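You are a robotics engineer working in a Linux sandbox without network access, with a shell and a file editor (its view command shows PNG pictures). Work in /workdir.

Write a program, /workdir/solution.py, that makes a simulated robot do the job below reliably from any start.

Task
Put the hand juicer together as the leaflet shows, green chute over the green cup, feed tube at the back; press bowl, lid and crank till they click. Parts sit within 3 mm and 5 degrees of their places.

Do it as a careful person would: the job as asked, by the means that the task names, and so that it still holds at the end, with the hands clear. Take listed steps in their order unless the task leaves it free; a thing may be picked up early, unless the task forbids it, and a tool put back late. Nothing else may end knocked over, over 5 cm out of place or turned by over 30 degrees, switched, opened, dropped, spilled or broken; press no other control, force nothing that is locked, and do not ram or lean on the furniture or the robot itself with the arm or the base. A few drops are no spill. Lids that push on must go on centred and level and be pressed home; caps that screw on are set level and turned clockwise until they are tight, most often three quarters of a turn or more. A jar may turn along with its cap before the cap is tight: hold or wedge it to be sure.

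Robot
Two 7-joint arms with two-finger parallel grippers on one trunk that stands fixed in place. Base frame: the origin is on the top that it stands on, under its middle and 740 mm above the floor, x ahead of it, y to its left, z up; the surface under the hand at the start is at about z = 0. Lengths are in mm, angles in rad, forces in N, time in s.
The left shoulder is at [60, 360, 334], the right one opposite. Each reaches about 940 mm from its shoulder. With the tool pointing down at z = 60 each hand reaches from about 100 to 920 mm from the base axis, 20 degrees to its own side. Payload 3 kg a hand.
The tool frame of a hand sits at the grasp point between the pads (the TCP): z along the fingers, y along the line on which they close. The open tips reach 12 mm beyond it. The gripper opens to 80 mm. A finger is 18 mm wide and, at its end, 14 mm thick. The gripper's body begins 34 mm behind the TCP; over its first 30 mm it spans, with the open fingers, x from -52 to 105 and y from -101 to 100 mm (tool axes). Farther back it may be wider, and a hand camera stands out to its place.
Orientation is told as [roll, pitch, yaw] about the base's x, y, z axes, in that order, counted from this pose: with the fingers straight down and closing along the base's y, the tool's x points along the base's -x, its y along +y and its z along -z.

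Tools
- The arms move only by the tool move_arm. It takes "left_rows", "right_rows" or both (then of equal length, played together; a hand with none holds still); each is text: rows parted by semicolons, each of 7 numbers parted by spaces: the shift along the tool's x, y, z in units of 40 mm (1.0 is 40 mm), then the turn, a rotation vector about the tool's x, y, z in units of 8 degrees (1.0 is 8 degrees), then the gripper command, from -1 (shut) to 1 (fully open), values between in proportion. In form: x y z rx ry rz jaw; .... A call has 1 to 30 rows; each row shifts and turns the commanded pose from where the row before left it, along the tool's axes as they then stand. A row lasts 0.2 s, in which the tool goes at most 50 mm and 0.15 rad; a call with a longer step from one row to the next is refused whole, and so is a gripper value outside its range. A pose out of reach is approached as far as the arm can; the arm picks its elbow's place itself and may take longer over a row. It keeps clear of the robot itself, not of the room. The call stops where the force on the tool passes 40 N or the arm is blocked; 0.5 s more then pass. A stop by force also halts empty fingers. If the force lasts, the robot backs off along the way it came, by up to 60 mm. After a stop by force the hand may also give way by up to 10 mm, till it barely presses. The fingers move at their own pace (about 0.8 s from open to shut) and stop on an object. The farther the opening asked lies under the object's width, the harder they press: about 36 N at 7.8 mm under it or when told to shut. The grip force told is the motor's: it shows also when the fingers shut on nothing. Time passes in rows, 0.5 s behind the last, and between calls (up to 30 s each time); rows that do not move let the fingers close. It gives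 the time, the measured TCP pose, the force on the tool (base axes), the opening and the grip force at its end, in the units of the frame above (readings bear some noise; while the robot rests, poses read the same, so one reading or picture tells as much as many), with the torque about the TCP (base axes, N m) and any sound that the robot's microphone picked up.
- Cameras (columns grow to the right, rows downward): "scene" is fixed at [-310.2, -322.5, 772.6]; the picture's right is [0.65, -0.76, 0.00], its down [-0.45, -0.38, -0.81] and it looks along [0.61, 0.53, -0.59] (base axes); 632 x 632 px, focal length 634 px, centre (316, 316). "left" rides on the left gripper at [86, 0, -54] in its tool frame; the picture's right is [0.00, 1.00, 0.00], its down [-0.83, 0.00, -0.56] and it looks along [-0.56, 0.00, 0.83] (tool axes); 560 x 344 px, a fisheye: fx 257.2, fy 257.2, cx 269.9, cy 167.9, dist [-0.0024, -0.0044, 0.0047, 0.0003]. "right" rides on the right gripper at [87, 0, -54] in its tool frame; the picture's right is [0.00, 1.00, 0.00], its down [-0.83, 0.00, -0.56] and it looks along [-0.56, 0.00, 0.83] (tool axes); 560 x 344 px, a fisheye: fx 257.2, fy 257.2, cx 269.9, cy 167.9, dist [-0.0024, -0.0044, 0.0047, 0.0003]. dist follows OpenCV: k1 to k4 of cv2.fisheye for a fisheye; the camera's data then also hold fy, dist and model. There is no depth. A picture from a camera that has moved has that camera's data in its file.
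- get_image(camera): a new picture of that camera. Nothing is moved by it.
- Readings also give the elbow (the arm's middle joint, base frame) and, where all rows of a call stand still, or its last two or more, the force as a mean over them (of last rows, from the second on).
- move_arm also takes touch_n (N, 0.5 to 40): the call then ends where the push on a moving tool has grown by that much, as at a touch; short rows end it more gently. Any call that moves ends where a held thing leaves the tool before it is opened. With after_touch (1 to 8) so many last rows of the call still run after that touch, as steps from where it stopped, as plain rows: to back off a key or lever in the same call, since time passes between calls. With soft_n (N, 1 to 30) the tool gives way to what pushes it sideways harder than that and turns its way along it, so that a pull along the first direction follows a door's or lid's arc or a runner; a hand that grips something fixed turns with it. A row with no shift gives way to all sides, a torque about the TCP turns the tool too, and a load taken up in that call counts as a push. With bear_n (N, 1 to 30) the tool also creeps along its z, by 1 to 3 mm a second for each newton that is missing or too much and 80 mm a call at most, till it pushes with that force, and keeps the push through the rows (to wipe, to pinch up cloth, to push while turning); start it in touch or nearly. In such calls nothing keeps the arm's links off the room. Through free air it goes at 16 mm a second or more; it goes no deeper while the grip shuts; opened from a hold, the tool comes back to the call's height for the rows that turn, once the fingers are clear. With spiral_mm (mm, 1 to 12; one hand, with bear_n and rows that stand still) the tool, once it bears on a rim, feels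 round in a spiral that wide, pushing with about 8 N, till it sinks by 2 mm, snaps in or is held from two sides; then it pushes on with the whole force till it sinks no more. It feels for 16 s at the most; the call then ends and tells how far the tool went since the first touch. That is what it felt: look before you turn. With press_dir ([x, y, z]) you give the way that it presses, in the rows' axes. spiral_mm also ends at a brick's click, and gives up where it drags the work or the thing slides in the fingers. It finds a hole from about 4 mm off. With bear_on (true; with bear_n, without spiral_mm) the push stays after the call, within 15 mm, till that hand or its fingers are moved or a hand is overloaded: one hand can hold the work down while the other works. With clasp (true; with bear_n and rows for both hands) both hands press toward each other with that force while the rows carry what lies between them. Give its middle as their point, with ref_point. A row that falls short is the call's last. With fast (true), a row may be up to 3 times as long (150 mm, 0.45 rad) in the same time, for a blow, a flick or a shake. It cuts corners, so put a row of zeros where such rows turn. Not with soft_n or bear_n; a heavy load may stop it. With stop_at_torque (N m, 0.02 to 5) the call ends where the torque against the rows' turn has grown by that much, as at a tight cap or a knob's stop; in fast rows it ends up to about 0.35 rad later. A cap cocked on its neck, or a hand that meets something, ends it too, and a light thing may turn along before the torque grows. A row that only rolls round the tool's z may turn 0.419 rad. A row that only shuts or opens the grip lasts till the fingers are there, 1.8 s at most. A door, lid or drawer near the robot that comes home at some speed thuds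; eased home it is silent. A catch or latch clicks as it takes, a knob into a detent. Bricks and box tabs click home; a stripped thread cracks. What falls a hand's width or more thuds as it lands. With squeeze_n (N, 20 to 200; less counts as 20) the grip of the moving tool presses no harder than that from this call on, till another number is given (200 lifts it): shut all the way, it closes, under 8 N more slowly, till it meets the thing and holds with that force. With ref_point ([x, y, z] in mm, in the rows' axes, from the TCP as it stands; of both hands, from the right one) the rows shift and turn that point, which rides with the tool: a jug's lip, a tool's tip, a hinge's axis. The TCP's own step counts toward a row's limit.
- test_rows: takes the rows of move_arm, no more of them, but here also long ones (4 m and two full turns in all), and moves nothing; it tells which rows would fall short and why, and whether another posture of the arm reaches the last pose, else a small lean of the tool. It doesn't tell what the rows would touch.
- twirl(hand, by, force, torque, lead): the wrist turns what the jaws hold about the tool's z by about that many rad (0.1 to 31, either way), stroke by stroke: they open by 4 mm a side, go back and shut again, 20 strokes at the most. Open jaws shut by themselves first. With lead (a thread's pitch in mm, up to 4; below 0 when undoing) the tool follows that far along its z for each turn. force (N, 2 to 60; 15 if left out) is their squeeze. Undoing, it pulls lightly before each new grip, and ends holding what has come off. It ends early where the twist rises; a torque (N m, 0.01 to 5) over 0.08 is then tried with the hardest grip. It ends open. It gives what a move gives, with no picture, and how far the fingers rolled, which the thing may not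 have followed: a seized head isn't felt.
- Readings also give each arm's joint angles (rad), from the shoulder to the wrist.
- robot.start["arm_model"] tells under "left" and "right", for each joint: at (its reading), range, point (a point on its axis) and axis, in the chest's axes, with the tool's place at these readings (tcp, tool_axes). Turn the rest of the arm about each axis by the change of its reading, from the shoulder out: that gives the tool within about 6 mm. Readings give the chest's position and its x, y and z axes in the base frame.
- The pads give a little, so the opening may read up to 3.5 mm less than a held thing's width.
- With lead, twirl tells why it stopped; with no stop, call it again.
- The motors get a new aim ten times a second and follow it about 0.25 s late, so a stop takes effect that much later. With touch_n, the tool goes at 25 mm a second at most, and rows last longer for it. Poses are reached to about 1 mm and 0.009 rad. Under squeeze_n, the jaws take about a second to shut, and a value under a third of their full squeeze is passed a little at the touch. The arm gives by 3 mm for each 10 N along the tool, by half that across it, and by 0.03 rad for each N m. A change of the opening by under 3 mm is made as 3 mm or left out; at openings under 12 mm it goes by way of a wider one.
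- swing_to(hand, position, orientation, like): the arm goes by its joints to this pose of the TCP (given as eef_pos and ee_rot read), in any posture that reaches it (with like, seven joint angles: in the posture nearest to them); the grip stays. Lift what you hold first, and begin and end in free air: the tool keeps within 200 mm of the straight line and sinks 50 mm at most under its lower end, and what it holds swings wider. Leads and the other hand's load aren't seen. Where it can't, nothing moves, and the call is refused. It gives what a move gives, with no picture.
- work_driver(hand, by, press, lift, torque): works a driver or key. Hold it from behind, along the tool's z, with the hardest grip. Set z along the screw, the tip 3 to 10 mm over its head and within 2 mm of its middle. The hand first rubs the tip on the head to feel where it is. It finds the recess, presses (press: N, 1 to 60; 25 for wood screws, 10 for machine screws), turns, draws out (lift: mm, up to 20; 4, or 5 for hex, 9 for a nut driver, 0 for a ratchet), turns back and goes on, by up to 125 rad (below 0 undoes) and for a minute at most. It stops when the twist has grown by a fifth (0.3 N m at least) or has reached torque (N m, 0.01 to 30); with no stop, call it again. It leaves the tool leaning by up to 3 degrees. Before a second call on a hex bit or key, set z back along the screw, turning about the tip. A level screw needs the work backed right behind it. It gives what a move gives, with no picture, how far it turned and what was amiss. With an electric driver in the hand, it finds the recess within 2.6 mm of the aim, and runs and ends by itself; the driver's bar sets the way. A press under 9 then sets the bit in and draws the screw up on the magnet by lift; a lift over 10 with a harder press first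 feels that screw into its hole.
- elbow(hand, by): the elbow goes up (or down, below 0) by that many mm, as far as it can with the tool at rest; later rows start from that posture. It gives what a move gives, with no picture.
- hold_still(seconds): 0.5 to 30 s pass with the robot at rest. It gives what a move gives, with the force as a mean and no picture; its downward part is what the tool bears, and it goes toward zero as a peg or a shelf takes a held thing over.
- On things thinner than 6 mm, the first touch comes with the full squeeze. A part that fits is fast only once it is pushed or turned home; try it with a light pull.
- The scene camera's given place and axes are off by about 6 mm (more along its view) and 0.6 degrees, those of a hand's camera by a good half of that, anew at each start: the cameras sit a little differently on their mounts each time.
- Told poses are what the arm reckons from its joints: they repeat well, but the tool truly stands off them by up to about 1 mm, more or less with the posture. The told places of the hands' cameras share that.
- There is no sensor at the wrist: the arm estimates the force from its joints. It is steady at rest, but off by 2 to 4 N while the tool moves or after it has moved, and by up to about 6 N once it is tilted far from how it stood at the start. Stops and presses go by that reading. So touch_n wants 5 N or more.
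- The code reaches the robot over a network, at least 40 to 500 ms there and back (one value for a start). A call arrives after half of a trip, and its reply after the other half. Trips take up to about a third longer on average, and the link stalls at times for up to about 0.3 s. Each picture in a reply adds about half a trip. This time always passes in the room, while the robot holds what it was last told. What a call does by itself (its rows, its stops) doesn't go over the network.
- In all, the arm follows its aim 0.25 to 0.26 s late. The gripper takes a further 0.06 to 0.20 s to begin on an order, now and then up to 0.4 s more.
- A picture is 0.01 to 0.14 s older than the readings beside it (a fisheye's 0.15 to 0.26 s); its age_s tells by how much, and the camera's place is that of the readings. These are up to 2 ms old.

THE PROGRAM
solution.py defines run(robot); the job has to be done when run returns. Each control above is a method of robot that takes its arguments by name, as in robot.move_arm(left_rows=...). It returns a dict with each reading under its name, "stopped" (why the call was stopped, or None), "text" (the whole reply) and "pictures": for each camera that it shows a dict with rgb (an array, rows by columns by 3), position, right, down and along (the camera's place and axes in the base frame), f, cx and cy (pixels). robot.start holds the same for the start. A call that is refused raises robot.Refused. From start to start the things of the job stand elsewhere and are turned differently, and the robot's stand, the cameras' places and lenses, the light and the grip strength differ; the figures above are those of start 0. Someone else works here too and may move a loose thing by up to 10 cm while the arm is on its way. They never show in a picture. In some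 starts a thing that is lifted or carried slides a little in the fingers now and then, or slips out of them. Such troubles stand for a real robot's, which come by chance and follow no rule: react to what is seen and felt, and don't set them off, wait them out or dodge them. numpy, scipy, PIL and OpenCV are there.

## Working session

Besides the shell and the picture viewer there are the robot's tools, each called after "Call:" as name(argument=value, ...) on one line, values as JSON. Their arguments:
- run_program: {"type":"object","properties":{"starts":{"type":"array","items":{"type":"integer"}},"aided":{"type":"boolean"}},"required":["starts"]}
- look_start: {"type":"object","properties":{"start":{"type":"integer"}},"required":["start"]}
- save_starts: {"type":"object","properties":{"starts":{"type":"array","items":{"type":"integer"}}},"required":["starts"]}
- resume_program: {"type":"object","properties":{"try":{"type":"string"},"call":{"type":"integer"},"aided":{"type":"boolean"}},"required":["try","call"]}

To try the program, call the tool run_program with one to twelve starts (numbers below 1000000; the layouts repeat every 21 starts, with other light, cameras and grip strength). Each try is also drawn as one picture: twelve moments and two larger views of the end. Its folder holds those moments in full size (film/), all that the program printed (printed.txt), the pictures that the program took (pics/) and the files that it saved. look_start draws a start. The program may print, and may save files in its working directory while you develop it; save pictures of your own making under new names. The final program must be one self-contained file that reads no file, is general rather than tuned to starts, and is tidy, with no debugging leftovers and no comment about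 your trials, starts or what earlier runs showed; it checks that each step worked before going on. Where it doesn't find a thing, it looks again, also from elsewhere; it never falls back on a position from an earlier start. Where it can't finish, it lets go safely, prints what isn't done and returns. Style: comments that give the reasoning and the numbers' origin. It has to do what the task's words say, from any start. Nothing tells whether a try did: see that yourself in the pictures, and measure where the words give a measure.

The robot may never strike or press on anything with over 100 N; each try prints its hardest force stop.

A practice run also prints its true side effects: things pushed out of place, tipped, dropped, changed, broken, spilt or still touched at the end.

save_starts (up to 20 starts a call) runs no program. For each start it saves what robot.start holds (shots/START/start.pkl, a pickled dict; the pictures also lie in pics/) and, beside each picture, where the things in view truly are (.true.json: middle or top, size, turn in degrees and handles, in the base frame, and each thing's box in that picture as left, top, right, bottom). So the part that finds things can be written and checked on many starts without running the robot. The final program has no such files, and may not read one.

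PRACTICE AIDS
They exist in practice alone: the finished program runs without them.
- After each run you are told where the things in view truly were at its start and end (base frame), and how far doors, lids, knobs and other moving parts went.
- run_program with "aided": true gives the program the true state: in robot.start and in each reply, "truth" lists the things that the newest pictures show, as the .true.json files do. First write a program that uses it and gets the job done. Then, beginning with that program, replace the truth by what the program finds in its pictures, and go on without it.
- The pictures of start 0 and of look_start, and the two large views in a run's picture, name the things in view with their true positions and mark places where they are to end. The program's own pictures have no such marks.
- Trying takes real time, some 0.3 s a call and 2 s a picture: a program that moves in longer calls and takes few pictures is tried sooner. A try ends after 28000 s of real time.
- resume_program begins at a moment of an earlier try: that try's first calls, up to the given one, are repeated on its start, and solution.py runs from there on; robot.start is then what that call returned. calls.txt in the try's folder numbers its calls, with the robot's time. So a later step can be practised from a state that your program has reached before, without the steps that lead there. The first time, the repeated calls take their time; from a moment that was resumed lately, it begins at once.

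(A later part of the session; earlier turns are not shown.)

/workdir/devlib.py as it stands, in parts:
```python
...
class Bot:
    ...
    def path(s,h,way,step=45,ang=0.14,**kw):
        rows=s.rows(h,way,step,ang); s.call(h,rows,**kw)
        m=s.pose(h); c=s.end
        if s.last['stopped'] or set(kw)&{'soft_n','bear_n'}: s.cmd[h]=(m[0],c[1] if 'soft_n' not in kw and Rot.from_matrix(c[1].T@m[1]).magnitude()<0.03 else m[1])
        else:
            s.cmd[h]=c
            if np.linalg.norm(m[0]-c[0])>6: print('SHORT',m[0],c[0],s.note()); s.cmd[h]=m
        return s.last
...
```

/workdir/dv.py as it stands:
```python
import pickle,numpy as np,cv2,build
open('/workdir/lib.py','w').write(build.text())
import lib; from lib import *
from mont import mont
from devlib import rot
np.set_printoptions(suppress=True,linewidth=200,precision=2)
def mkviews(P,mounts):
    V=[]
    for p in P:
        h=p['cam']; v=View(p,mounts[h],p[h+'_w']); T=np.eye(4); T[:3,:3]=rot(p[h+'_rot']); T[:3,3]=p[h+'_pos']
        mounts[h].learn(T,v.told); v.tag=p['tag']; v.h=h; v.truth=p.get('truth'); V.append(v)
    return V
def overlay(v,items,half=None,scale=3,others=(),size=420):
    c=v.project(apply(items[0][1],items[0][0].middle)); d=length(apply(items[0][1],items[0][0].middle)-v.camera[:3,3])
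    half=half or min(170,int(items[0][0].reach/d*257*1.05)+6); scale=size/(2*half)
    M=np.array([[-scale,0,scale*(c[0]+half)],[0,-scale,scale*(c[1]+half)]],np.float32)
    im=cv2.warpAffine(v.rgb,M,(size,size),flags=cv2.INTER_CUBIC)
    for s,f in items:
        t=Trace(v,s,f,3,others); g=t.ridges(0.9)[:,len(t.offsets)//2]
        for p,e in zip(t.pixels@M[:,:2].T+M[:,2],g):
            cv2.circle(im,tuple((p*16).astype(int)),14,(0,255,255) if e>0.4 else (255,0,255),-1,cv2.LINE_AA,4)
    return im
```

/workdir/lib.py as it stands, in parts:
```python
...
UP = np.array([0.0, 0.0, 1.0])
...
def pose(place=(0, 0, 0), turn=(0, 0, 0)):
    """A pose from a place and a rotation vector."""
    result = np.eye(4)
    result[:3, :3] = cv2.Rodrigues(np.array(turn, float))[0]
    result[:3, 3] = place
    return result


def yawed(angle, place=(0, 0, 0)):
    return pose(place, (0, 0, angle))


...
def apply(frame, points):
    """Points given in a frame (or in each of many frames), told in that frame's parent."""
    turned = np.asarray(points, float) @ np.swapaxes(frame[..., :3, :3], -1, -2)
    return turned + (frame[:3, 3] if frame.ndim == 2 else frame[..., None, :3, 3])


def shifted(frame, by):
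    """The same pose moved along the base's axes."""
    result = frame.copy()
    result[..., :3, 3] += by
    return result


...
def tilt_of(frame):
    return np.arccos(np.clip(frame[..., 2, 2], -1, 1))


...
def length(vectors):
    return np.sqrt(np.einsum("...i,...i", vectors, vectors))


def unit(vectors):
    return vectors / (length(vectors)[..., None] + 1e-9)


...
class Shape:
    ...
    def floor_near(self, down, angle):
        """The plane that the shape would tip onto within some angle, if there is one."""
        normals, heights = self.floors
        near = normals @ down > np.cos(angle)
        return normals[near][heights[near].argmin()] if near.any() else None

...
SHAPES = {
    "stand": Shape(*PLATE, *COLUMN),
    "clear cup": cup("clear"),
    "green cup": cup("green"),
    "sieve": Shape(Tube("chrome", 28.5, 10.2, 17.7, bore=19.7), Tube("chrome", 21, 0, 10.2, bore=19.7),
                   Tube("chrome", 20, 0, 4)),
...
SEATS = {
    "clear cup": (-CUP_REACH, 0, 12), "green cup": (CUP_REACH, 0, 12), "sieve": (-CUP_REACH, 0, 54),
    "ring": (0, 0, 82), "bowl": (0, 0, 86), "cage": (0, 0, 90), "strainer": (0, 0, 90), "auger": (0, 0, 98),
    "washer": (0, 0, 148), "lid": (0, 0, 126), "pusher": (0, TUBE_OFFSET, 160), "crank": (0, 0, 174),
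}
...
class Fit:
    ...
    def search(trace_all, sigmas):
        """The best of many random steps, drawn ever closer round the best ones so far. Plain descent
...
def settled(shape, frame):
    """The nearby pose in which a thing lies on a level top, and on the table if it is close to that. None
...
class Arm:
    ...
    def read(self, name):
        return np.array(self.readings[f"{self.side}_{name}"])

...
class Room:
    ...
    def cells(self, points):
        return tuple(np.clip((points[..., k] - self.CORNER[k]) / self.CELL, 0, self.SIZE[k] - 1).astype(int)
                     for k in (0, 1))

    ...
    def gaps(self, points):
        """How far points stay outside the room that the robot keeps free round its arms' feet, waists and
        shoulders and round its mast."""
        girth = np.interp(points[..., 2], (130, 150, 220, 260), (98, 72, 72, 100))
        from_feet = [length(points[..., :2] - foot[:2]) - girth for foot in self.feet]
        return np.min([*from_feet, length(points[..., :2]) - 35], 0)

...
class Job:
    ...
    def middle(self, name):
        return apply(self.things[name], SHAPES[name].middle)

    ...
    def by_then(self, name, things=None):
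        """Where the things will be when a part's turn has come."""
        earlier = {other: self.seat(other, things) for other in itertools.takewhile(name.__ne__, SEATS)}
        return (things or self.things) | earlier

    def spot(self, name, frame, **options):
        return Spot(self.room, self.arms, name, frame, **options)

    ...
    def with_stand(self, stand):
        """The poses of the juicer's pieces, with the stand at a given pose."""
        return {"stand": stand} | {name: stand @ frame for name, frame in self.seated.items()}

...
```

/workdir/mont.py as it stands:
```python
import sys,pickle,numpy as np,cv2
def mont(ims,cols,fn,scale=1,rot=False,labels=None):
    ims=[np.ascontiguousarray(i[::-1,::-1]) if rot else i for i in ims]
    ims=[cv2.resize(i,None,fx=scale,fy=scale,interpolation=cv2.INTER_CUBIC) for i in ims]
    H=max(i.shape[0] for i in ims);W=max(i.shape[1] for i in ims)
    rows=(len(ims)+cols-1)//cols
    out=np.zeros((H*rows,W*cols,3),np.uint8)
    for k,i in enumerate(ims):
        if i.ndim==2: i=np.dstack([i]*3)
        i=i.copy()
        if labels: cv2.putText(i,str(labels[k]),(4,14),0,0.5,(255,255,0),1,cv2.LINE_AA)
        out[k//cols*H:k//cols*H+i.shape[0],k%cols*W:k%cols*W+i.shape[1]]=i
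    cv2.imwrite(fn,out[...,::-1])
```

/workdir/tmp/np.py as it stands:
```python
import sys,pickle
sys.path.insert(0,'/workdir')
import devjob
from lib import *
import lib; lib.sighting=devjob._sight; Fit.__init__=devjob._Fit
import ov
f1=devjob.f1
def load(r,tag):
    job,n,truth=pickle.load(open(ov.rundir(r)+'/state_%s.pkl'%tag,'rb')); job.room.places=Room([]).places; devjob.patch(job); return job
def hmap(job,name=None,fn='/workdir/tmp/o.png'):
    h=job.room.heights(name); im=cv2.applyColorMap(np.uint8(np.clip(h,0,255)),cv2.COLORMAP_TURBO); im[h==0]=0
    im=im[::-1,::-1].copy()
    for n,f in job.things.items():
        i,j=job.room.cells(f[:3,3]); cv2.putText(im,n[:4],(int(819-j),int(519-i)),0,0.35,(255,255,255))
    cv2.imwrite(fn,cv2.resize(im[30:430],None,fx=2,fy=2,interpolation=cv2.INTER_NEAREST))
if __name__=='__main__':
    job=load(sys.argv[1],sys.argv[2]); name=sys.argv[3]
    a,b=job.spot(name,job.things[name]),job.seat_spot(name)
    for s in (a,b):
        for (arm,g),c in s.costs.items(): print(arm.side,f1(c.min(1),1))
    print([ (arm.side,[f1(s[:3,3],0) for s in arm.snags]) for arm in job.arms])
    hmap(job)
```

```bash
cd /workdir && sed -i '2d' dv.py && head -5 dv.py && ls runs/044_start225/*.pkl | grep state && cd tmp && python3 np.py 44:225 strainer341 strainer && cd .. && python3 ov.py 44:225 52,53,58,59,66,67 1.0 && cp tmp/o.png tmp/o2.png && cd tmp && python3 np.py 44:225 strainer341 strainer >/dev/null
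```

```text
import pickle,numpy as np,cv2,build
import lib; from lib import *
from mont import mont
from devlib import rot
np.set_printoptions(suppress=True,linewidth=200,precision=2)
runs/044_start225/state_bowl.pkl
runs/044_start225/state_cage.pkl
runs/044_start225/state_clear82.pkl
runs/044_start225/state_clear_cup.pkl
runs/044_start225/state_green_cup.pkl
runs/044_start225/state_inspect184.pkl
runs/044_start225/state_inspect316.pkl
runs/044_start225/state_ring.pkl
runs/044_start225/state_sieve.pkl
runs/044_start225/state_strainer.pkl
runs/044_start225/state_strainer341.pkl
runs/044_start225/state_strainer363.pkl
runs/044_start225/state_strainer374.pkl
runs/044_start225/state_strainer385.pkl
runs/044_start225/state_strainer396.pkl
runs/044_start225/state_strainer407.pkl
runs/044_start225/state_strainer501.pkl
runs/044_start225/state_strainer513.pkl
runs/044_start225/state_strainer608.pkl
runs/044_start225/state_strainer703.pkl
runs/044_start225/state_strainer798.pkl
runs/044_start225/state_strainer813.pkl
runs/044_start225/state_strainer917.pkl
runs/044_start225/state_strainer933.pkl
left inf inf inf inf inf inf inf inf inf
left inf inf inf inf inf inf inf inf inf inf inf inf inf inf inf inf inf
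right inf inf inf inf inf inf inf inf inf
right inf inf inf inf inf inf inf inf inf inf inf inf inf inf inf inf inf
left 1.0 0.9 0.9 1.1 1.2 1.6 3.6 2.2 6.2
right 0.8 0.9 0.9 1.1 1.2 1.6 3.6 2.2 6.2
[('left', []), ('right', [])]
```

View /workdir/tmp/o2.png

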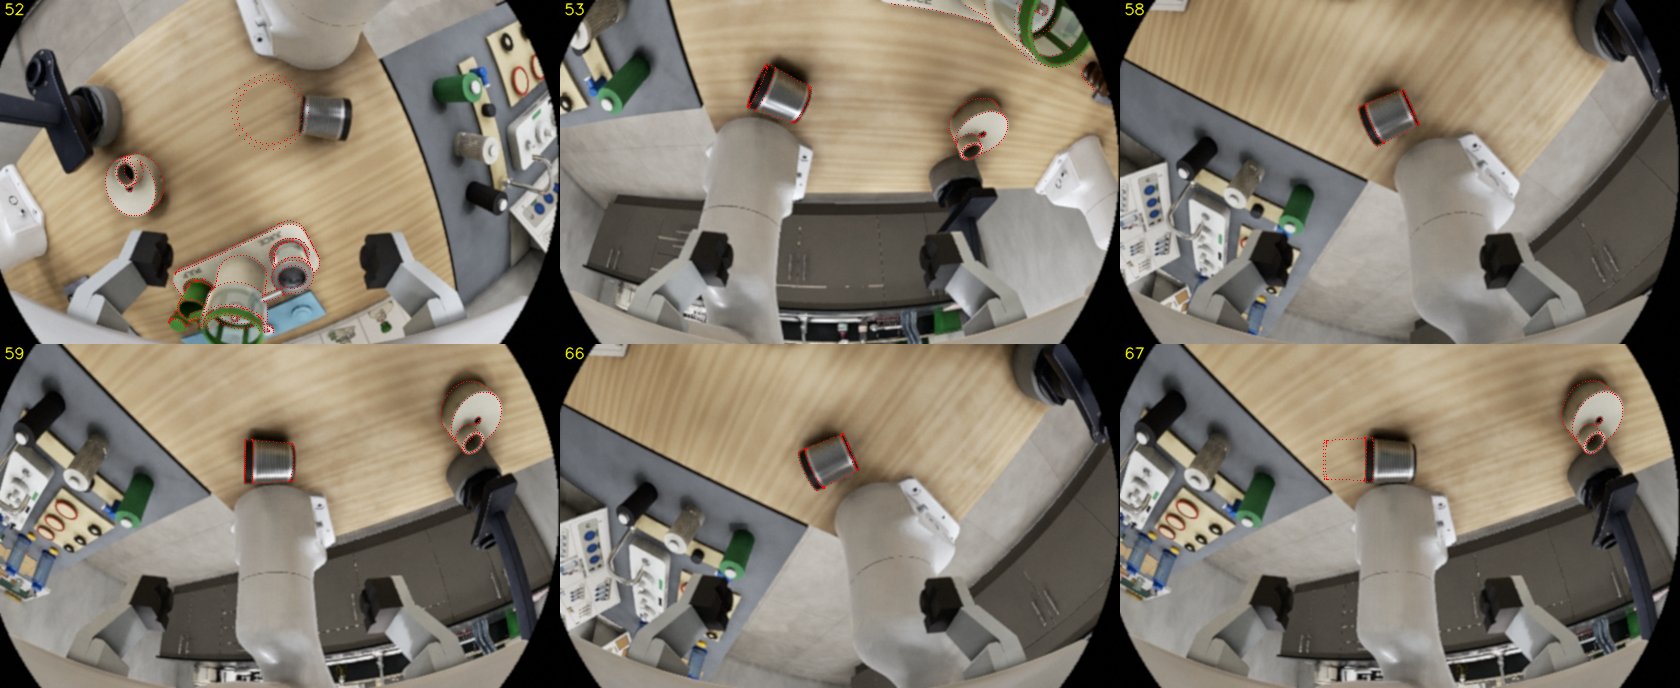

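View /workdir/tmp/o.png

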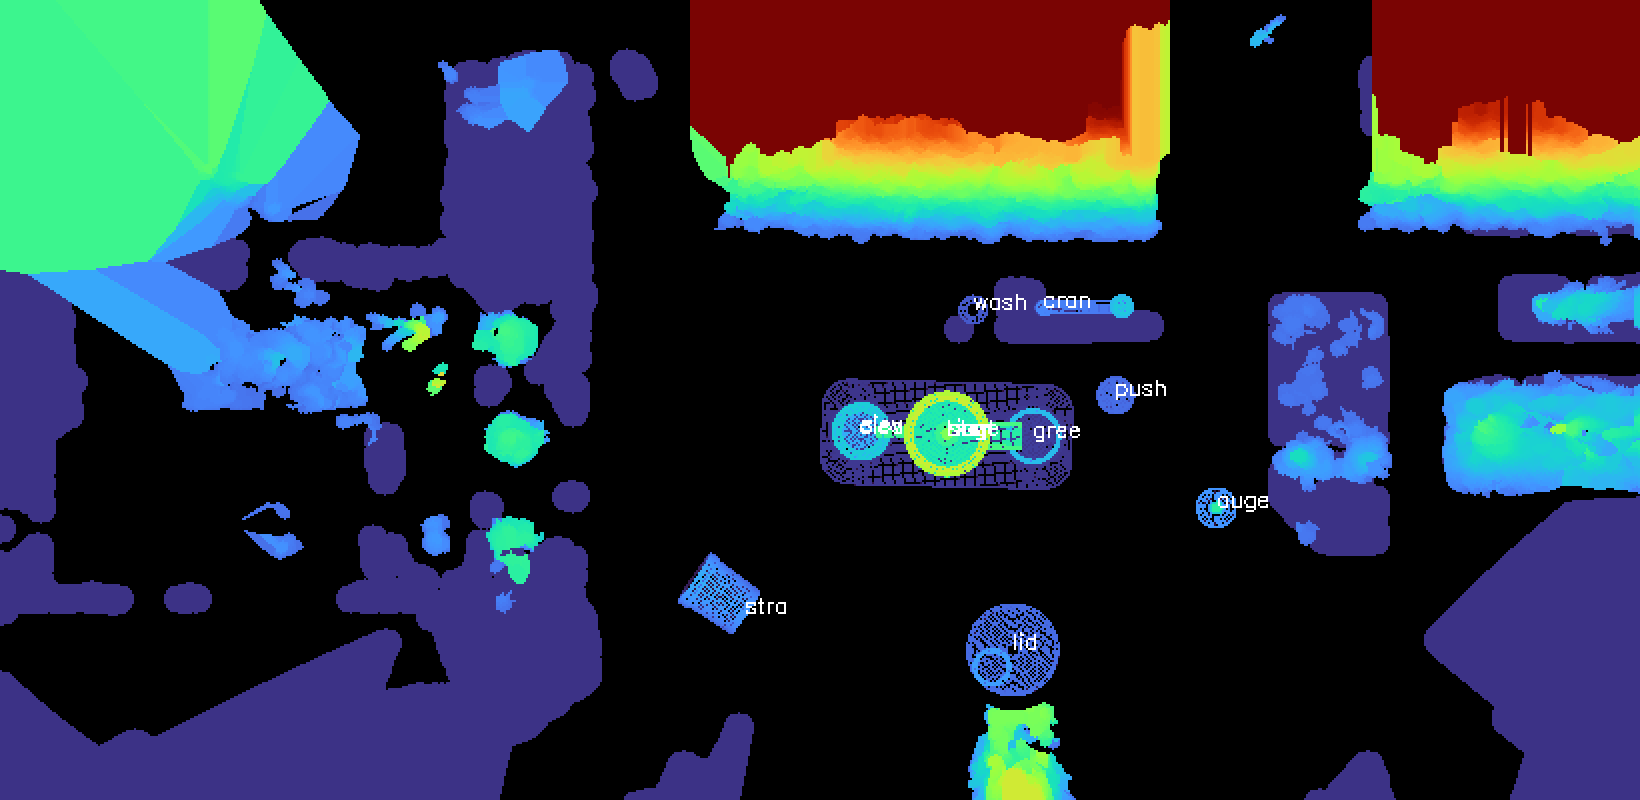

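```bash
cd /workdir && sed -n 1,50p src/c_models.py; sed -n 1,84p src/f_arm.py; grep -n "def floors" -A32 src/b_shapes.py
```

```text
# ---------------------------------------------------------------------------------------------
# The juicer

# All sizes are measured on the parts. Each frame lies at the middle of the part's foot, and on the
# finished juicer all are turned like the stand's: x toward PULP, y toward the back.
CUP_REACH = 86.0
TUBE_OFFSET = 27.3
KNOB_REACH = 76.5


def cup(colour):
    return Shape(Tube(colour, 24.2, 0, 51.8, bore=24.0, top_radius=27.1), Tube(colour, 24.4, 0, 3))


COLUMN = [Tube("cream", 40.2, 12, 79.7, top_radius=36.1), Tube("cream", 36.1, 79.7, 82, top_radius=34.7),
          Tube("steel", 11, 82, 96.2), Tube("steel", 11, 96.2, 98, top_radius=9.5),
          Tube("steel", 5, 98, 114.7), Tube("steel", 5, 114.7, 116, top_radius=3.5)]
PLATE = [Box("cream", (-97.7, 97.7), (-52, 52), (0, 12)), Box("cream", (-125, 125), (-24.7, 24.7), (0, 12)),
         *[Tube("cream", 27.3, 0, 12, frame=pose((x, y, 0))) for x in (-97.7, 97.7) for y in (-24.7, 24.7)],
         Tube("green", 31, 12, 12.5, bore=25.5, frame=pose((CUP_REACH, 0, 0))),
         Tube("steel", 31, 12, 12.5, bore=25.5, frame=pose((-CUP_REACH, 0, 0)))]
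BOWL = [Tube("clear", 42, 0, 46.3, bore=39), Tube("clear", 40, 0, 3.7, bore=11.6)]
OUTLETS = [Box("green", (41.8, 73.9), (-13, 13), (1.5, 5.2)), Box("green", (41.8, 73.9), (10.2, 13), (1.5, 16.1)),
           Box("green", (41.8, 73.9), (-13, -10.2), (1.5, 16.1)),
           Tube("steel", 5.3, 42, 69.8, frame=pose((0, 0, 7.5), (0, -np.pi / 2, 0)))]
LID = [Tube("cream", 45.7, 0, 31.9, bore=42.5), Tube("cream", 43, 28, 31.9, bore=6.3)]
KNOB = [Tube("black", radius, foot, top, top_radius=top_radius, frame=pose((KNOB_REACH, 0, 0)))
        for radius, foot, top, top_radius in ((7.8, 29.2, 43, 11), (11, 43, 55.2, 11), (11, 55.2, 63, 7))]

SHAPES = {
    "stand": Shape(*PLATE, *COLUMN),
    "clear cup": cup("clear"),
    "green cup": cup("green"),
    "sieve": Shape(Tube("chrome", 28.5, 10.2, 17.7, bore=19.7), Tube("chrome", 21, 0, 10.2, bore=19.7),
                   Tube("chrome", 20, 0, 4)),
    "ring": Shape(Tube("orange", 23.8, 0, 3.8, bore=11.6)),
    "bowl": Shape(*BOWL, *OUTLETS),
    # The cage's six thin bars are left out, so that its turn needn't be known.
    "cage": Shape(Tube("green", 37.8, 0, 7.1, bore=34.1), Tube("green", 37.8, 40.7, 52, bore=34.1)),
    "strainer": Shape(Tube("black", 29, 51.8, 61.2, bore=25.5), Tube("mesh", 25.4, 3, 51.8, top_radius=27.5),
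                      Tube("black", 25.4, 0, 3, bore=11)),
    "auger": Shape(Tube("brown", 19.3, 0, 48.7, top_radius=19.5), Tube("steel", 6, 48.7, 74.3),
                   Tube("steel", 4, 74.3, 94.5)),
    "washer": Shape(Tube("white", 13.7, 0, 4.3, bore=6.8)),
    "lid": Shape(*LID, Tube("cream", 18.5, 31.9, 51.4, bore=15.4, frame=pose((0, TUBE_OFFSET, 0)))),
    "pusher": Shape(Tube("green", 18.3, 18, 30), Tube("green", 18.3, 30, 32.1, top_radius=16.5),
                    Tube("green", 14.4, 1.4, 18)),
    "crank": Shape(Tube("steel", 7.3, 0, 30.9), Box("steel", (0, 83.5), (-6, 6), (24, 29.2)), *KNOB),
}
# The things that aren't round, each with a round piece by which it is first spotted.
# ---------------------------------------------------------------------------------------------
# Arms

# move_arm's units, and steps a little under its limits of 50 mm and 0.15 rad a row.
ROW_MM, ROW_RAD = 40.0, np.radians(8)
STEP_MM, STEP_RAD = 45.0, 0.14
FULLY_OPEN = 80.0
# The gripper's body and the last joint, in the tool's frame. Their points lie too close for the auger's pin to pass.
BODY_SOLIDS = [*BODY_BOXES, Tube("hand", 48, -290, -105)]
BODY = np.float32(Shape(*BODY_SOLIDS).cloud(11))
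# The forearm, in a frame at the wrist with x toward the elbow. Along z, the wrist's axis, it
# stands far out toward the robot's middle.
FOREARM = np.float32(Shape(Tube("hand", 53, -56, 130), Box("hand", (0, 150), (-45, 45), (45, 125)),
                           Tube("hand", 60, 110, 250, frame=pose(turn=(0, np.pi / 2, 0)))).cloud(13))


class Kinematics:
    """An arm's joints, to tell comfortable tool poses from strained ones for many poses at once."""

    # Elbow up, forearm sloping down, fingers straight down.
    PLAIN = np.array([0, 0.2, 0, 2.2, 0, 1.15, 0])

    def __init__(self, model, chest):
        self.at, self.axes = np.array(model["at"]), unit(np.array(model["axis"]))
        self.points = apply(chest, model["point"])
        self.low, self.high = np.array(model["range"]).T
        self.tool = chest @ pose(model["tcp"], Rotation.from_matrix(np.transpose(model["tool_axes"])).as_rotvec())
        self.shoulder = self.points[0]

    def chain(self, angles):
        """For each set of joint angles: the tool's pose, and a point and the direction of each axis."""
        frames = np.tile(np.eye(4), (len(angles), 1, 1))
        points, axes = [], []
        for point, axis, turns in zip(self.points, self.axes, (angles - self.at).T):
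            points.append(frames[:, :3, :3] @ point + frames[:, :3, 3])
            axes.append(frames[:, :3, :3] @ axis)
            frames = frames @ about(point, turns[:, None] * axis)
        return frames @ self.tool, np.stack(points, 1), np.stack(axes, 1)

    def hull(self, angles):
        """For each set of joint angles: points on the arm from the fingers' roots to near the elbow."""
        tools, points, axes = self.chain(angles)
        # The left arm is the right one's mirror image.
        mirror = np.sign(self.shoulder[1])
        x, z = mirror * axes[:, 4], -mirror * axes[:, 5]
        forearms = FOREARM @ np.float32(np.stack([x, np.cross(z, x), z], 1)) + np.float32(points[:, None, 5])
        return np.hstack([np.float32(apply(tools, BODY)), forearms])

    def bearing(self, tools):
        return np.arctan2(tools[..., 1, 3] - self.shoulder[1], tools[..., 0, 3] - self.shoulder[0])

    def solve(self, tools):
        """Joint angles for the poses, with the elbow as upright as may be, and how strained each
        posture is (infinite where there is none)."""
        angles = np.tile(self.PLAIN, (len(tools), 1))
        up_first, up_last = np.sign(self.chain(angles[:1])[2][0, [0, 6], 2])
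        angles[:, 0] = up_first * self.bearing(tools)
        roll = up_last * (np.arctan2(-tools[:, 0, 1], tools[:, 1, 1]) - self.bearing(tools))
        middle = (self.low[6] + self.high[6]) / 2
        angles[:, 6] = middle + wrap(roll - middle)
        for _ in range(20):
            now, points, axes = self.chain(angles)
            # 300 mm weigh as much as a rad.
            jacobian = np.concatenate([np.cross(axes, now[:, None, :3, 3] - points) / 300, axes], 2)
            error = np.hstack([(tools - now)[:, :3, 3] / 300, rotvec(tools @ inverse(now))])
            beyond = angles - np.clip(angles, self.low + 0.1, self.high - 0.1)
            springs = 0.3 * (beyond != 0) + 2e-4 * (np.arange(7) == 2)
            slack = np.where(beyond != 0, beyond, angles)
            normal = jacobian @ jacobian.transpose(0, 2, 1) + (springs + 2e-3)[..., None] * np.eye(7)
            step = np.linalg.solve(normal, jacobian @ error[..., None] - (springs * slack)[..., None])[..., 0]
            angles += step / np.maximum(1, np.abs(step).max(1, keepdims=True) / 0.4)
        margins = np.hstack([angles - self.low, self.high - angles])
        strain = 4 * np.exp(-margins / 0.12).sum(1) + angles[:, 2] ** 2 + 0.15 * angles[:, 4] ** 2
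        return angles, np.where((length(error) < 0.004) & (margins.min(1) > 0.07), strain, np.inf)

    def between(self, start, goal):
        """Joint angles that lead evenly from one pose to another: round the arm's own foot, and the
        way round that the wrist can take."""
        first, last = self.solve(np.array([start, goal]))[0]
        return np.linspace(first, last, int(np.abs(last - first).max() / 0.045) + 2)

    def stages(self, start, goal, count):
        """The two poses and some on the way between them, at most count steps of 0.045 rad apart."""
        angles = self.between(start, goal)
135:    def floors(self):
136-        """The planes that the shape can lie on: their outward normals, and how high its weight then is."""
137-        planes = ConvexHull(self.points).equations
138-        return planes[:, :3], -planes[:, :3] @ self.skin.mean(0) - planes[:, 3]
139-
140-    def floor_near(self, down, angle):
141-        """The plane that the shape would tip onto within some angle, if there is one."""
142-        normals, heights = self.floors
143-        near = normals @ down > np.cos(angle)
144-        return normals[near][heights[near].argmin()] if near.any() else None
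145-
146-    def cloud(self, step):
147-        """Points all over the shape, no farther apart than step."""
148-        faces = [apply(solid.frame, points) for solid in self.solids for points, _ in solid.surface(step)]
149-        return np.vstack([*faces, self.sharp[0][::int(step / EDGE_STEP)]])
150-
151-    def open_edges(self, solid):
152-        """A solid's edges, but for the seams where another one of its colour carries a face on."""
153-        points, *vectors = (np.vstack(column) for column in zip(*solid.edges()))
154-        points = apply(solid.frame, points)
155-        tangents, first, second = (vector @ solid.frame[:3, :3].T for vector in vectors)
156-
157-        def buried(offset):
158-            places = points + 0.3 * offset
159-            return np.any([other.blocks(apply(into, places), apply(into, places + 0.001), 0)
160-                           for other, into in zip(self.solids, self.inverses) if other.colour == solid.colour], 0)
161-
162-        seam = (buried(first - 0.35 * second) | buried(second - 0.35 * first)) & ~buried(first + second)
163-        return [column[~seam] for column in (points, tangents, first, second)]
164-
165-    def hides(self, points, eye, skin=SKIN):
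166-        """Which points (in this shape's frame) it hides from the eye. Clear plastic hides too, since
167-        it bends what is seen through it."""
```

```bash
cd /workdir/tmp && cat > mc.py <<'E'
"""mc.py part : fallen poses at random, and whether there is a plan"""
from np import *
import glob,os,time,collections
def layouts():
    out={}
    for d in sorted(glob.glob('/workdir/runs/04[0-9]_start*')+glob.glob('/workdir/runs/03[0-9]_start*'),reverse=True):
        if os.path.exists(d+'/state_clear_cup.pkl'): out.setdefault(int(d[23:])%21,'%d:%s'%(int(d[14:17]),d[23:]))
    return dict(sorted(out.items()))
def fallen(job,name,rng,sd=55):
    shape=SHAPES[name]; R=job.room; h=R.heights(without=name)
    normals,heights=shape.floors
    for _ in range(200):
        d=unit(rng.normal(size=3)); fl=normals[(normals@d).argmax()]
        for a in (0.5,0.3,0.3): fl=shape.floor_near(fl,a)
        f=pose(turn=Rotation.align_vectors([[0,0,-1]],[fl])[0].as_rotvec())
        f=settled(shape,f)
        if name in('ring','washer'): f=np.eye(4)
        f=shifted(f,-apply(f,shape.points)[:,2].min()*UP); f=shifted(f,-apply(f,shape.middle)*(1,1,0))
        p=job.middle(name)*(1,1,0)+rng.normal(size=3)*(sd,sd,0)
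        f=yawed(rng.uniform(0,7),p)@f; c=apply(f,R.clouds[name][::3])
        if h[R.cells(c)].max()>0 or min(length(c[:,:2]-ft[:2]).min() for ft in R.feet)<85 or c[:,0].min()<20: continue
        return f
def cases(part,n=4):
    for lay,r in layouts().items():
        if lay%2!=part and part<2: continue
        job=load(r,'clear_cup'); base=dict(job.things); rng=np.random.default_rng(lay)
        for a in job.arms: a.snags=[]
        for name in SEATS:
            job.things.update(base); job.things.update(job.by_then(name)); home=job.things[name]
            job.seated={o:pose(SEATS[o]) for o in itertools.takewhile(name.__ne__,SEATS)}
            for k in range(n):
                job.things[name]=home; f=fallen(job,name,rng)
                if f is None: continue
                job.things[name]=f
                yield job,r,name,k
if __name__=='__main__':
    out=[]
    for job,r,name,k in cases(int(sys.argv[1])):
        f=job.things[name]; s=job.spot(name,f); c=s.cost; how='direct'
        if c==np.inf:
            juicer=job.with_stand(job.things['stand'])
            how='hindered' if job.spot(name,f,things=juicer).cost<np.inf else 'NONE'
        gap=job.room.gaps(job.middle(name))
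        out.append((r,name,k,how,c,tilt_of(f),job.middle(name),gap,f))
    pickle.dump(out,open('mc%s.pkl'%sys.argv[1],'wb'))
E
cat > mcs.py <<'E'
import pickle,collections,numpy as np,sys
o=pickle.load(open('mc0.pkl','rb'))+pickle.load(open('mc1.pkl','rb'))
by=collections.defaultdict(list)
for x in o: by[x[1]].append(x)
for n,a in by.items():
    print(n,len(a),dict(collections.Counter(x[3] for x in a)))
    if len(sys.argv)>1: print('    ',' '.join('(%d,%d t%.1f g%d)'%(*x[6][:2],x[5],x[7]) for x in a if x[3]=='NONE'))
E
export OMP_NUM_THREADS=1 OPENBLAS_NUM_THREADS=1; time (python3 mc.py 0 & python3 mc.py 1; wait); python3 mcs.py v
```

```text
clear cup 80 {'direct': 74, 'hindered': 6}
     
green cup 80 {'direct': 77, 'NONE': 3}
     (632,-126 t1.5 g520) (365,-210 t1.5 g242) (338,-212 t1.5 g216)
sieve 80 {'direct': 56, 'NONE': 20, 'hindered': 4}
     (122,46 t1.6 g95) (182,-336 t0.9 g26) (141,-167 t1.6 g110) (98,70 t0.9 g86) (159,50 t1.6 g131) (146,-200 t1.6 g83) (119,-176 t1.6 g94) (116,-109 t1.6 g124) (113,40 t0.9 g85) (142,-7 t1.6 g107) (83,-81 t1.6 g81) (110,-237 t1.6 g34) (135,-237 t1.6 g45) (192,-282 t1.6 g54) (68,-228 t1.6 g33) (169,-240 t1.6 g63) (100,-88 t1.6 g99) (630,-221 t1.6 g489) (487,-216 t0.9 g353) (550,-257 t1.6 g403)
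ring 80 {'direct': 61, 'NONE': 12, 'hindered': 7}
     (464,219 t0.0 g330) (475,158 t0.0 g363) (474,148 t0.0 g367) (512,421 t0.0 g358) (453,427 t0.0 g301) (511,149 t0.0 g400) (496,130 t0.0 g395) (462,147 t0.0 g356) (461,106 t0.0 g377) (479,58 t0.0 g418) (468,126 t0.0 g372) (480,118 t0.0 g386)
bowl 80 {'direct': 72, 'NONE': 8}
     (527,609 t1.6 g432) (468,630 t1.0 g392) (501,425 t1.6 g348) (509,282 t1.6 g358) (448,192 t1.0 g325) (499,235 t1.6 g359) (488,362 t1.0 g330) (601,380 t1.6 g444)
cage 80 {'direct': 74, 'NONE': 6}
     (220,331 t1.6 g65) (193,304 t1.6 g46) (208,307 t1.6 g59) (134,237 t1.6 g45) (193,365 t1.6 g35) (214,306 t1.6 g65)
strainer 80 {'direct': 75, 'hindered': 3, 'NONE': 2}
     (141,219 t1.5 g63) (106,58 t1.5 g86)
auger 80 {'direct': 80}
     
washer 80 {'NONE': 43, 'direct': 35, 'hindered': 2}
     (468,222 t0.0 g333) (473,219 t0.0 g339) (481,207 t0.0 g350) (419,59 t0.0 g370) (504,93 t0.0 g420) (427,74 t0.0 g367) (427,75 t0.0 g366) (417,122 t0.0 g331) (471,428 t0.0 g319) (477,409 t0.0 g323) (443,421 t0.0 g290) (525,20 t0.0 g478) (504,114 t0.0 g409) (475,98 t0.0 g393) (467,113 t0.0 g378) (396,280 t0.0 g247) (411,314 t0.0 g256) (428,-13 t0.0 g393) (445,113 t0.0 g359) (491,137 t0.0 g387) (467,110 t0.0 g380) (423,12 t0.0 g388) (531,-32 t0.0 g476) (521,103 t0.0 g429) (492,109 t0.0 g401) (480,50 t0.0 g424) (506,52 t0.0 g444) (477,104 t0.0 g391) (396,60 t0.0 g352) (431,102 t0.0 g354) (538,42 t0.0 g476) (536,202 t0.0 g403) (425,35 t0.0 g390) (509,114 t0.0 g413) (494,146 t0.0 g386) (511,109 t0.0 g418) (538,-34 t0.0 g480) (539,51 t0.0 g472) (514,126 t0.0 g413) (538,127 t0.0 g433) (501,139 t0.0 g395) (483,85 t0.0 g407) (481,95 t0.0 g399)
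lid 80 {'direct': 80}
     
pusher 80 {'direct': 65, 'NONE': 12, 'hindered': 3}
     (686,-311 t1.6 g529) (585,-246 t1.6 g439) (602,-248 t1.6 g455) (615,-280 t1.6 g463) (560,-264 t1.6 g411) (620,-75 t2.3 g530) (608,14 t0.0 g549) (627,-233 t2.3 g483) (580,-121 t1.6 g474) (623,-277 t1.6 g471) (643,-137 t2.3 g526) (601,-190 t1.6 g469)
crank 80 {'direct': 75, 'NONE': 5}
     (420,-106 t2.5 g342) (195,84 t0.7 g177) (117,59 t2.0 g97) (453,-109 t0.7 g368) (361,-123 t2.2 g285)
real	8m28.645s
user	13m47.164s
sys	1m10.656s
```

```bash
cd /workdir && cat > tmp/sl.py <<'E'
import glob,re
n=0
for d in sorted(glob.glob('/workdir/runs/0[1-9]*_start*')):
    try: L=open(d+'/log.txt').read().split('\n')
    except: continue
    if any('DROPPING' in l for l in L): continue
    n+=any('found stand' in l for l in L)
    at=''
    for i,l in enumerate(L):
        if 'sight confirm' in l: at=l.split(' at ')[1].split('step')[0]
        if 'slipped out' in l:
            prev=[x for x in L[max(i-4,0):i] if 'left the tool' in x]
            nxt=[x for x in L[i:i+14] if 'refind' in x and 'True' in x]
            print(d[14:17],d[23:],l.strip()[7:-16],'| from',at,'|',(re.search(r'(pos|swing \w) (\S+ \S+ \S+)',prev[-1])[0]+' '+(re.search(r'row \d+',prev[-1]) or [''])[0]) if prev else '?','|',nxt[0].split('True')[1][:32] if nxt else '')
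print(n)
E
python3 tmp/sl.py; grep -l "slipped" runs/041*/printed.txt | xargs grep slipped
```

```text
026 44 crank | from 205.6 43.2 7.8  | pos 217.5 42.4 142.4 row 3 |  94 -5 8 tilt 1.6 err 1.0 -1.2 0
026 64 green cup | from 307.9 -176.5 -0.2  | swing r 360 123 175  |  279 234 -0 tilt 0.0 err 0.6 -2.
027 55 crank | from 495.8 -45.2 24.7  | pos 505.5 -44.5 121.2 row 3 |  499 -49 22 tilt 1.7 err -0.4 -2
027 55 crank | from 353.2 324.3 7.2  | pos 392.3 298.2 28.1 row 1 |  355 322 13 tilt 1.8 err 0.2 -2.
027 56 strainer | from 237.3 372.6 0.4  | swing r 348 104 229  |  216 84 1 tilt 0.0 err 3.4 -7.3 
027 58 bowl | from 476.3 315.7 0.4  | swing l 451 187 166  |  464 285 0 tilt 0.0 err 0.5 -0.6
030 87 clear cup | from 379.5 -122.6 0.6  | swing r 310 171 183  |  278 22 35 tilt 1.7 err -57.2 12
035 159 crank | from 443.5 -121.5 27.7  | swing r 378 -137 157  |  437 -32 7 tilt 1.6 err -1.2 -1.
035 160 crank | from 500.8 -32.4 30.7  | swing l 334 -2 280  |  180 81 7 tilt 1.6 err -4.8 1.2 
044 225 strainer | from 147.6 237.7 -0.4  | pos 147.4 239.6 174.7 row 3 |  168 275 25 tilt 1.5 err -0.9 -0
65
```

```bash
cd /workdir && cat > tmp/mv.py <<'E'
import glob,re,pickle,numpy as np,collections
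seen=set(); cnt=collections.Counter(); n=0
for d in sorted(glob.glob('/workdir/runs/0[2-9]*_start*')):
    try: L=open(d+'/log.txt').read()
    except: continue
    if 'DROPPING' in L or 'found stand' not in L or d[23:] in seen: continue
    seen.add(d[23:]); n+=1
    vs=sorted(glob.glob(d+'/v*.pkl')); prev={}; out=[]
    plans=[(m[1]) for m in re.finditer(r'plan (.*?) (left|right) grip',L)]
    for f in vs:
        try: t=pickle.load(open(f,'rb'))['truth']
        except: continue
        for k,v in t.items():
            c=np.array(v['centre'])
            if k in prev and k not in dict(out) and 8<np.linalg.norm((c-prev[k])[:2])<115 and abs(c[2]-prev[k][2])<20 and c[2]<60 and not(k.endswith('cup') and c[2]>35):
                out.append((k,'%s v%s %s->%s'%(k,f[-7:-4],prev[k].astype(int),c.astype(int)))); cnt[k]+=1
            prev[k]=c
    if out: print(d[14:17],d[23:],'; '.join(o[1] for o in out))
print(n,cnt)
E
python3 tmp/mv.py
```

```text
020 6 large white ring v004 [458 -42  20]->[458  22  20]; black sealing washer v014 [258  22  21]->[258 -42  21]; stand v018 [287 402  58]->[322 398  58]
021 9 large white ring v008 [ 458 -278   20]->[ 458 -342   20]; small white ring v008 [ 393 -342   20]->[ 393 -278   20]; red sealing ring v031 [304 724  20]->[304 820  20]
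024 27 large white ring v004 [458 -42  20]->[458  22  20]; black sealing washer v016 [258  22  21]->[258 -42  21]; stand v020 [287 402  58]->[329 391  58]; small white ring v021 [393  22  20]->[393 -42  20]; bowl v052 [491 654  23]->[568 679  23]
024 43 large white ring v010 [ 458 -278   20]->[ 458 -342   20]; red sealing ring v018 [304 724  20]->[304 820  20]; small white ring v018 [ 393 -278   20]->[ 393 -342   20]; black sealing washer v033 [ 258 -278   21]->[ 258 -342   21]
026 44 large white ring v010 [ 458 -278   20]->[ 458 -342   20]; small white ring v059 [ 393 -278   20]->[ 393 -342   20]
026 45 large white ring v008 [ 458 -342   20]->[ 458 -278   20]; red sealing ring v018 [304 724  20]->[304 820  20]; black sealing washer v018 [ 258 -278   21]->[ 258 -342   21]
026 52 large white ring v008 [458 -78  20]->[ 458 -142   20]; small white ring v009 [393 -78  20]->[ 393 -142   20]; black sealing washer v028 [258 -78  21]->[ 258 -142   21]
026 64 large white ring v010 [ 458 -278   20]->[ 458 -342   20]; red sealing ring v033 [304 724  20]->[304 820  20]
027 46 large white ring v008 [ 458 -342   20]->[ 458 -278   20]; black sealing washer v033 [ 258 -278   21]->[ 258 -342   21]; cage v049 [194  59  26]->[189  -9  26]; small white ring v059 [ 393 -278   20]->[ 393 -342   20]; red sealing ring v059 [304 724  20]->[304 820  20]
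027 49 large white ring v008 [ 458 -342   20]->[ 458 -278   20]; red sealing ring v033 [304 724  20]->[304 820  20]; small white ring v071 [ 393 -278   20]->[ 393 -342   20]; black sealing washer v071 [ 258 -278   21]->[ 258 -342   21]
027 50 large white ring v008 [ 458 -342   20]->[ 458 -278   20]; black sealing washer v028 [ 258 -278   21]->[ 258 -342   21]; small white ring v037 [ 393 -278   20]->[ 393 -342   20]; red sealing ring v042 [304 724  20]->[304 820  20]
027 53 large white ring v008 [ 458 -342   20]->[ 458 -278   20]; black sealing washer v033 [ 258 -278   21]->[ 258 -342   21]; small white ring v033 [ 393 -278   20]->[ 393 -342   20]
027 54 large white ring v010 [ 458 -278   20]->[ 458 -342   20]; black sealing washer v056 [ 258 -278   21]->[ 258 -342   21]; small white ring v065 [ 393 -278   20]->[ 393 -342   20]
027 55 large white ring v008 [ 458 -342   20]->[ 458 -278   20]; black sealing washer v037 [ 258 -278   21]->[ 258 -342   21]; bowl v048 [488 283  23]->[494 346  23]; red sealing ring v078 [304 724  20]->[304 820  20]
027 56 large white ring v010 [ 458 -278   20]->[ 458 -342   20]; black sealing washer v028 [ 258 -278   21]->[ 258 -342   21]; strainer v048 [197 285  31]->[236 371  31]; auger v051 [168  89  48]->[157  82  48]; pusher v051 [250  74  16]->[254  56  16]; small white ring v056 [ 393 -278   20]->[ 393 -342   20]; red sealing ring v056 [304 724  20]->[304 820  20]
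027 57 large white ring v008 [ 458 -342   20]->[ 458 -278   20]; pusher v066 [385 -95  16]->[329 -96  16]
027 58 large white ring v008 [ 458 -342   20]->[ 458 -278   20]; small white ring v028 [ 393 -278   20]->[ 393 -342   20]; black sealing washer v028 [ 258 -278   21]->[ 258 -342   21]; bowl v040 [479 312  23]->[464 284  23]; red sealing ring v047 [304 724  20]->[304 820  20]
027 59 large white ring v008 [ 458 -342   20]->[ 458 -278   20]; small white ring v023 [ 393 -278   20]->[ 393 -342   20]; black sealing washer v023 [ 258 -278   21]->[ 258 -342   21]; red sealing ring v037 [304 724  20]->[304 820  20]
027 61 large white ring v010 [ 458 -278   20]->[ 458 -342   20]; black sealing washer v018 [ 258 -278   21]->[ 258 -342   21]; small white ring v018 [ 393 -278   20]->[ 393 -342   20]; stand v023 [358 202  58]->[332 246  58]
029 83 large white ring v010 [ 458 -278   20]->[ 458 -342   20]; black sealing washer v028 [ 258 -278   21]->[ 258 -342   21]; red sealing ring v086 [304 724  20]->[304 820  20]; small white ring v086 [ 393 -278   20]->[ 393 -342   20]
030 87 large white ring v010 [ 458 -278   20]->[ 458 -342   20]; clear cup v020 [ 380 -123   26]->[ 310 -107   26]; auger v020 [ 258 -155   48]->[ 242 -163   48]; small white ring v022 [ 393 -278   20]->[ 393 -342   20]; red sealing ring v022 [304 724  20]->[304 820  20]; black sealing washer v029 [ 258 -278   21]->[ 258 -342   21]
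030 89 large white ring v010 [ 458 -278   20]->[ 458 -342   20]; small white ring v021 [ 393 -278   20]->[ 393 -342   20]; red sealing ring v021 [304 724  20]->[304 820  20]
031 105 large white ring v008 [ 458 -178   20]->[ 458 -242   20]; small white ring v008 [ 393 -178   20]->[ 393 -242   20]; black sealing washer v057 [ 258 -178   21]->[ 258 -242   21]; lid v067 [375 440  26]->[282 420  26]
031 107 large white ring v008 [ 458 -342   20]->[ 458 -278   20]; small white ring v076 [ 393 -278   20]->[ 393 -342   20]
031 109 large white ring v008 [ 458 -342   20]->[ 458 -278   20]; black sealing washer v028 [ 258 -278   21]->[ 258 -342   21]; stand v050 [340  56  58]->[368  56  58]; small white ring v050 [ 393 -278   20]->[ 393 -342   20]; red sealing ring v050 [304 724  20]->[304 820  20]
031 111 large white ring v004 [458 -42  20]->[458  22  20]; black sealing washer v016 [258  22  21]->[258 -42  21]
034 126 large white ring v008 [ 458 -178   20]->[ 458 -242   20]; small white ring v008 [ 393 -178   20]->[ 393 -242   20]; black sealing washer v067 [ 258 -178   21]->[ 258 -242   21]
034 131 large white ring v010 [ 458 -278   20]->[ 458 -342   20]; small white ring v041 [ 393 -278   20]->[ 393 -342   20]; black sealing washer v070 [ 258 -278   21]->[ 258 -342   21]
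034 132 large white ring v004 [458 -42  20]->[458  22  20]; black sealing washer v016 [258  22  21]->[258 -42  21]; stand v020 [287 402  58]->[327 399  58]; small white ring v049 [393  22  20]->[393 -42  20]
034 135 large white ring v008 [ 458 -342   20]->[ 458 -278   20]; red sealing ring v028 [304 724  20]->[304 820  20]; black sealing washer v028 [ 258 -278   21]->[ 258 -342   21]; small white ring v092 [ 393 -278   20]->[ 393 -342   20]
034 136 large white ring v008 [458 -78  20]->[ 458 -142   20]; small white ring v009 [393 -78  20]->[ 393 -142   20]; black sealing washer v028 [258 -78  21]->[ 258 -142   21]
034 144 large white ring v008 [ 458 -342   20]->[ 458 -278   20]; small white ring v008 [ 393 -342   20]->[ 393 -278   20]; lid v042 [342 283  26]->[405 348  26]; red sealing ring v080 [304 724  20]->[304 820  20]
035 157 large white ring v008 [458 -78  20]->[ 458 -142   20]; small white ring v009 [393 -78  20]->[ 393 -142   20]; black sealing washer v028 [258 -78  21]->[ 258 -142   21]
035 159 red sealing ring v008 [304 724  20]->[304 820  20]; large white ring v010 [ 458 -278   20]->[ 458 -342   20]; small white ring v055 [ 393 -278   20]->[ 393 -342   20]; black sealing washer v055 [ 258 -278   21]->[ 258 -342   21]; crank v086 [ 474 -157   16]->[426 -80  12]
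035 160 large white ring v008 [ 458 -342   20]->[ 458 -278   20]; black sealing washer v028 [ 258 -278   21]->[ 258 -342   21]; bowl v043 [487 283  23]->[499 344  23]; small white ring v073 [ 393 -278   20]->[ 393 -342   20]; crank v086 [524  -2  17]->[525  18  16]; red sealing ring v103 [304 916  20]->[304 820  20]
035 164 large white ring v010 [ 458 -278   20]->[ 458 -342   20]; small white ring v023 [ 393 -278   20]->[ 393 -342   20]; black sealing washer v023 [ 258 -278   21]->[ 258 -342   21]
035 165 small white ring v008 [ 393 -342   20]->[ 393 -278   20]; large white ring v010 [ 458 -278   20]->[ 458 -342   20]; red sealing ring v061 [304 724  20]->[304 820  20]
035 167 large white ring v008 [ 458 -342   20]->[ 458 -278   20]; black sealing washer v028 [ 258 -278   21]->[ 258 -342   21]; small white ring v078 [ 393 -278   20]->[ 393 -342   20]; red sealing ring v078 [304 724  20]->[304 820  20]
036 175 large white ring v010 [ 458 -278   20]->[ 458 -342   20]; red sealing ring v028 [304 724  20]->[304 820  20]; cage v049 [204 321  26]->[209 262  26]; small white ring v059 [ 393 -278   20]->[ 393 -342   20]
036 176 large white ring v008 [ 458 -342   20]->[ 458 -278   20]; black sealing washer v028 [ 258 -278   21]->[ 258 -342   21]; small white ring v041 [ 393 -278   20]->[ 393 -342   20]; red sealing ring v046 [304 724  20]->[304 820  20]
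036 180 large white ring v010 [ 458 -278   20]->[ 458 -342   20]; small white ring v055 [ 393 -278   20]->[ 393 -342   20]; black sealing washer v055 [ 258 -278   21]->[ 258 -342   21]; red sealing ring v063 [304 724  20]->[304 820  20]
036 181 large white ring v010 [ 458 -278   20]->[ 458 -342   20]; black sealing washer v028 [ 258 -278   21]->[ 258 -342   21]
036 182 large white ring v010 [ 458 -278   20]->[ 458 -342   20]; black sealing washer v028 [ 258 -278   21]->[ 258 -342   21]; small white ring v062 [ 393 -278   20]->[ 393 -342   20]; red sealing ring v082 [304 724  20]->[304 820  20]
036 183 large white ring v008 [ 458 -342   20]->[ 458 -278   20]
042 210 large white ring v008 [ 458 -178   20]->[ 458 -242   20]; small white ring v008 [ 393 -178   20]->[ 393 -242   20]; black sealing washer v063 [ 258 -178   21]->[ 258 -242   21]
042 213 large white ring v010 [ 458 -278   20]->[ 458 -342   20]; small white ring v075 [ 393 -278   20]->[ 393 -342   20]; black sealing washer v076 [ 258 -278   21]->[ 258 -342   21]
042 214 large white ring v010 [ 458 -278   20]->[ 458 -342   20]; black sealing washer v028 [ 258 -278   21]->[ 258 -342   21]; red sealing ring v063 [304 724  20]->[304 820  20]; small white ring v066 [ 393 -278   20]->[ 393 -342   20]
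042 215 large white ring v010 [ 458 -278   20]->[ 458 -342   20]; small white ring v042 [ 393 -278   20]->[ 393 -342   20]; black sealing washer v073 [ 258 -278   21]->[ 258 -342   21]
043 216 large white ring v004 [458 -42  20]->[458  22  20]; black sealing washer v016 [258  22  21]->[258 -42  21]; stand v020 [287 402  58]->[314 375  58]; small white ring v048 [393  22  20]->[393 -42  20]
043 217 large white ring v010 [ 458 -278   20]->[ 458 -342   20]; small white ring v028 [ 393 -278   20]->[ 393 -342   20]; red sealing ring v028 [304 724  20]->[304 820  20]; black sealing washer v028 [ 258 -278   21]->[ 258 -342   21]
043 218 large white ring v008 [ 458 -342   20]->[ 458 -278   20]; small white ring v008 [ 393 -342   20]->[ 393 -278   20]; black sealing washer v028 [ 258 -278   21]->[ 258 -342   21]; red sealing ring v046 [304 724  20]->[304 820  20]
043 219 large white ring v008 [ 458 -342   20]->[ 458 -278   20]; clear cup v019 [ 292 -132   26]->[ 210 -189   26]; black sealing washer v020 [ 258 -278   21]->[ 258 -342   21]; red sealing ring v030 [304 724  20]->[304 820  20]; small white ring v085 [ 393 -278   20]->[ 393 -342   20]
043 220 large white ring v008 [458 -78  20]->[ 458 -142   20]; small white ring v009 [393 -78  20]->[ 393 -142   20]; black sealing washer v033 [258 -78  21]->[ 258 -142   21]
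043 221 large white ring v008 [ 458 -342   20]->[ 458 -278   20]; black sealing washer v028 [ 258 -278   21]->[ 258 -342   21]; small white ring v064 [ 393 -278   20]->[ 393 -342   20]
043 222 large white ring v010 [ 458 -278   20]->[ 458 -342   20]; small white ring v057 [ 393 -278   20]->[ 393 -342   20]; black sealing washer v057 [ 258 -278   21]->[ 258 -342   21]; red sealing ring v065 [304 724  20]->[304 820  20]
043 223 large white ring v008 [ 458 -342   20]->[ 458 -278   20]; black sealing washer v028 [ 258 -278   21]->[ 258 -342   21]; small white ring v065 [ 393 -278   20]->[ 393 -342   20]; red sealing ring v065 [304 724  20]->[304 820  20]
044 224 large white ring v010 [ 458 -278   20]->[ 458 -342   20]; black sealing washer v028 [ 258 -278   21]->[ 258 -342   21]; small white ring v063 [ 393 -278   20]->[ 393 -342   20]; red sealing ring v067 [304 724  20]->[304 820  20]
044 225 large white ring v008 [ 458 -342   20]->[ 458 -278   20]; strainer v052 [146 240  31]->[186 300  27]; small white ring v070 [ 393 -278   20]->[ 393 -342   20]; red sealing ring v070 [304 724  20]->[304 820  20]
044 226 small white ring v008 [ 393 -342   20]->[ 393 -278   20]; large white ring v010 [ 458 -278   20]->[ 458 -342   20]; black sealing washer v028 [ 258 -278   21]->[ 258 -342   21]; red sealing ring v047 [304 724  20]->[304 820  20]
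59 Counter({'large white ring': 59, 'small white ring': 51, 'black sealing washer': 48, 'red sealing ring': 34, 'stand': 6, 'bowl': 4, 'cage': 2, 'strainer': 2, 'auger': 2, 'pusher': 2, 'clear cup': 2, 'lid': 2, 'crank': 2})
```

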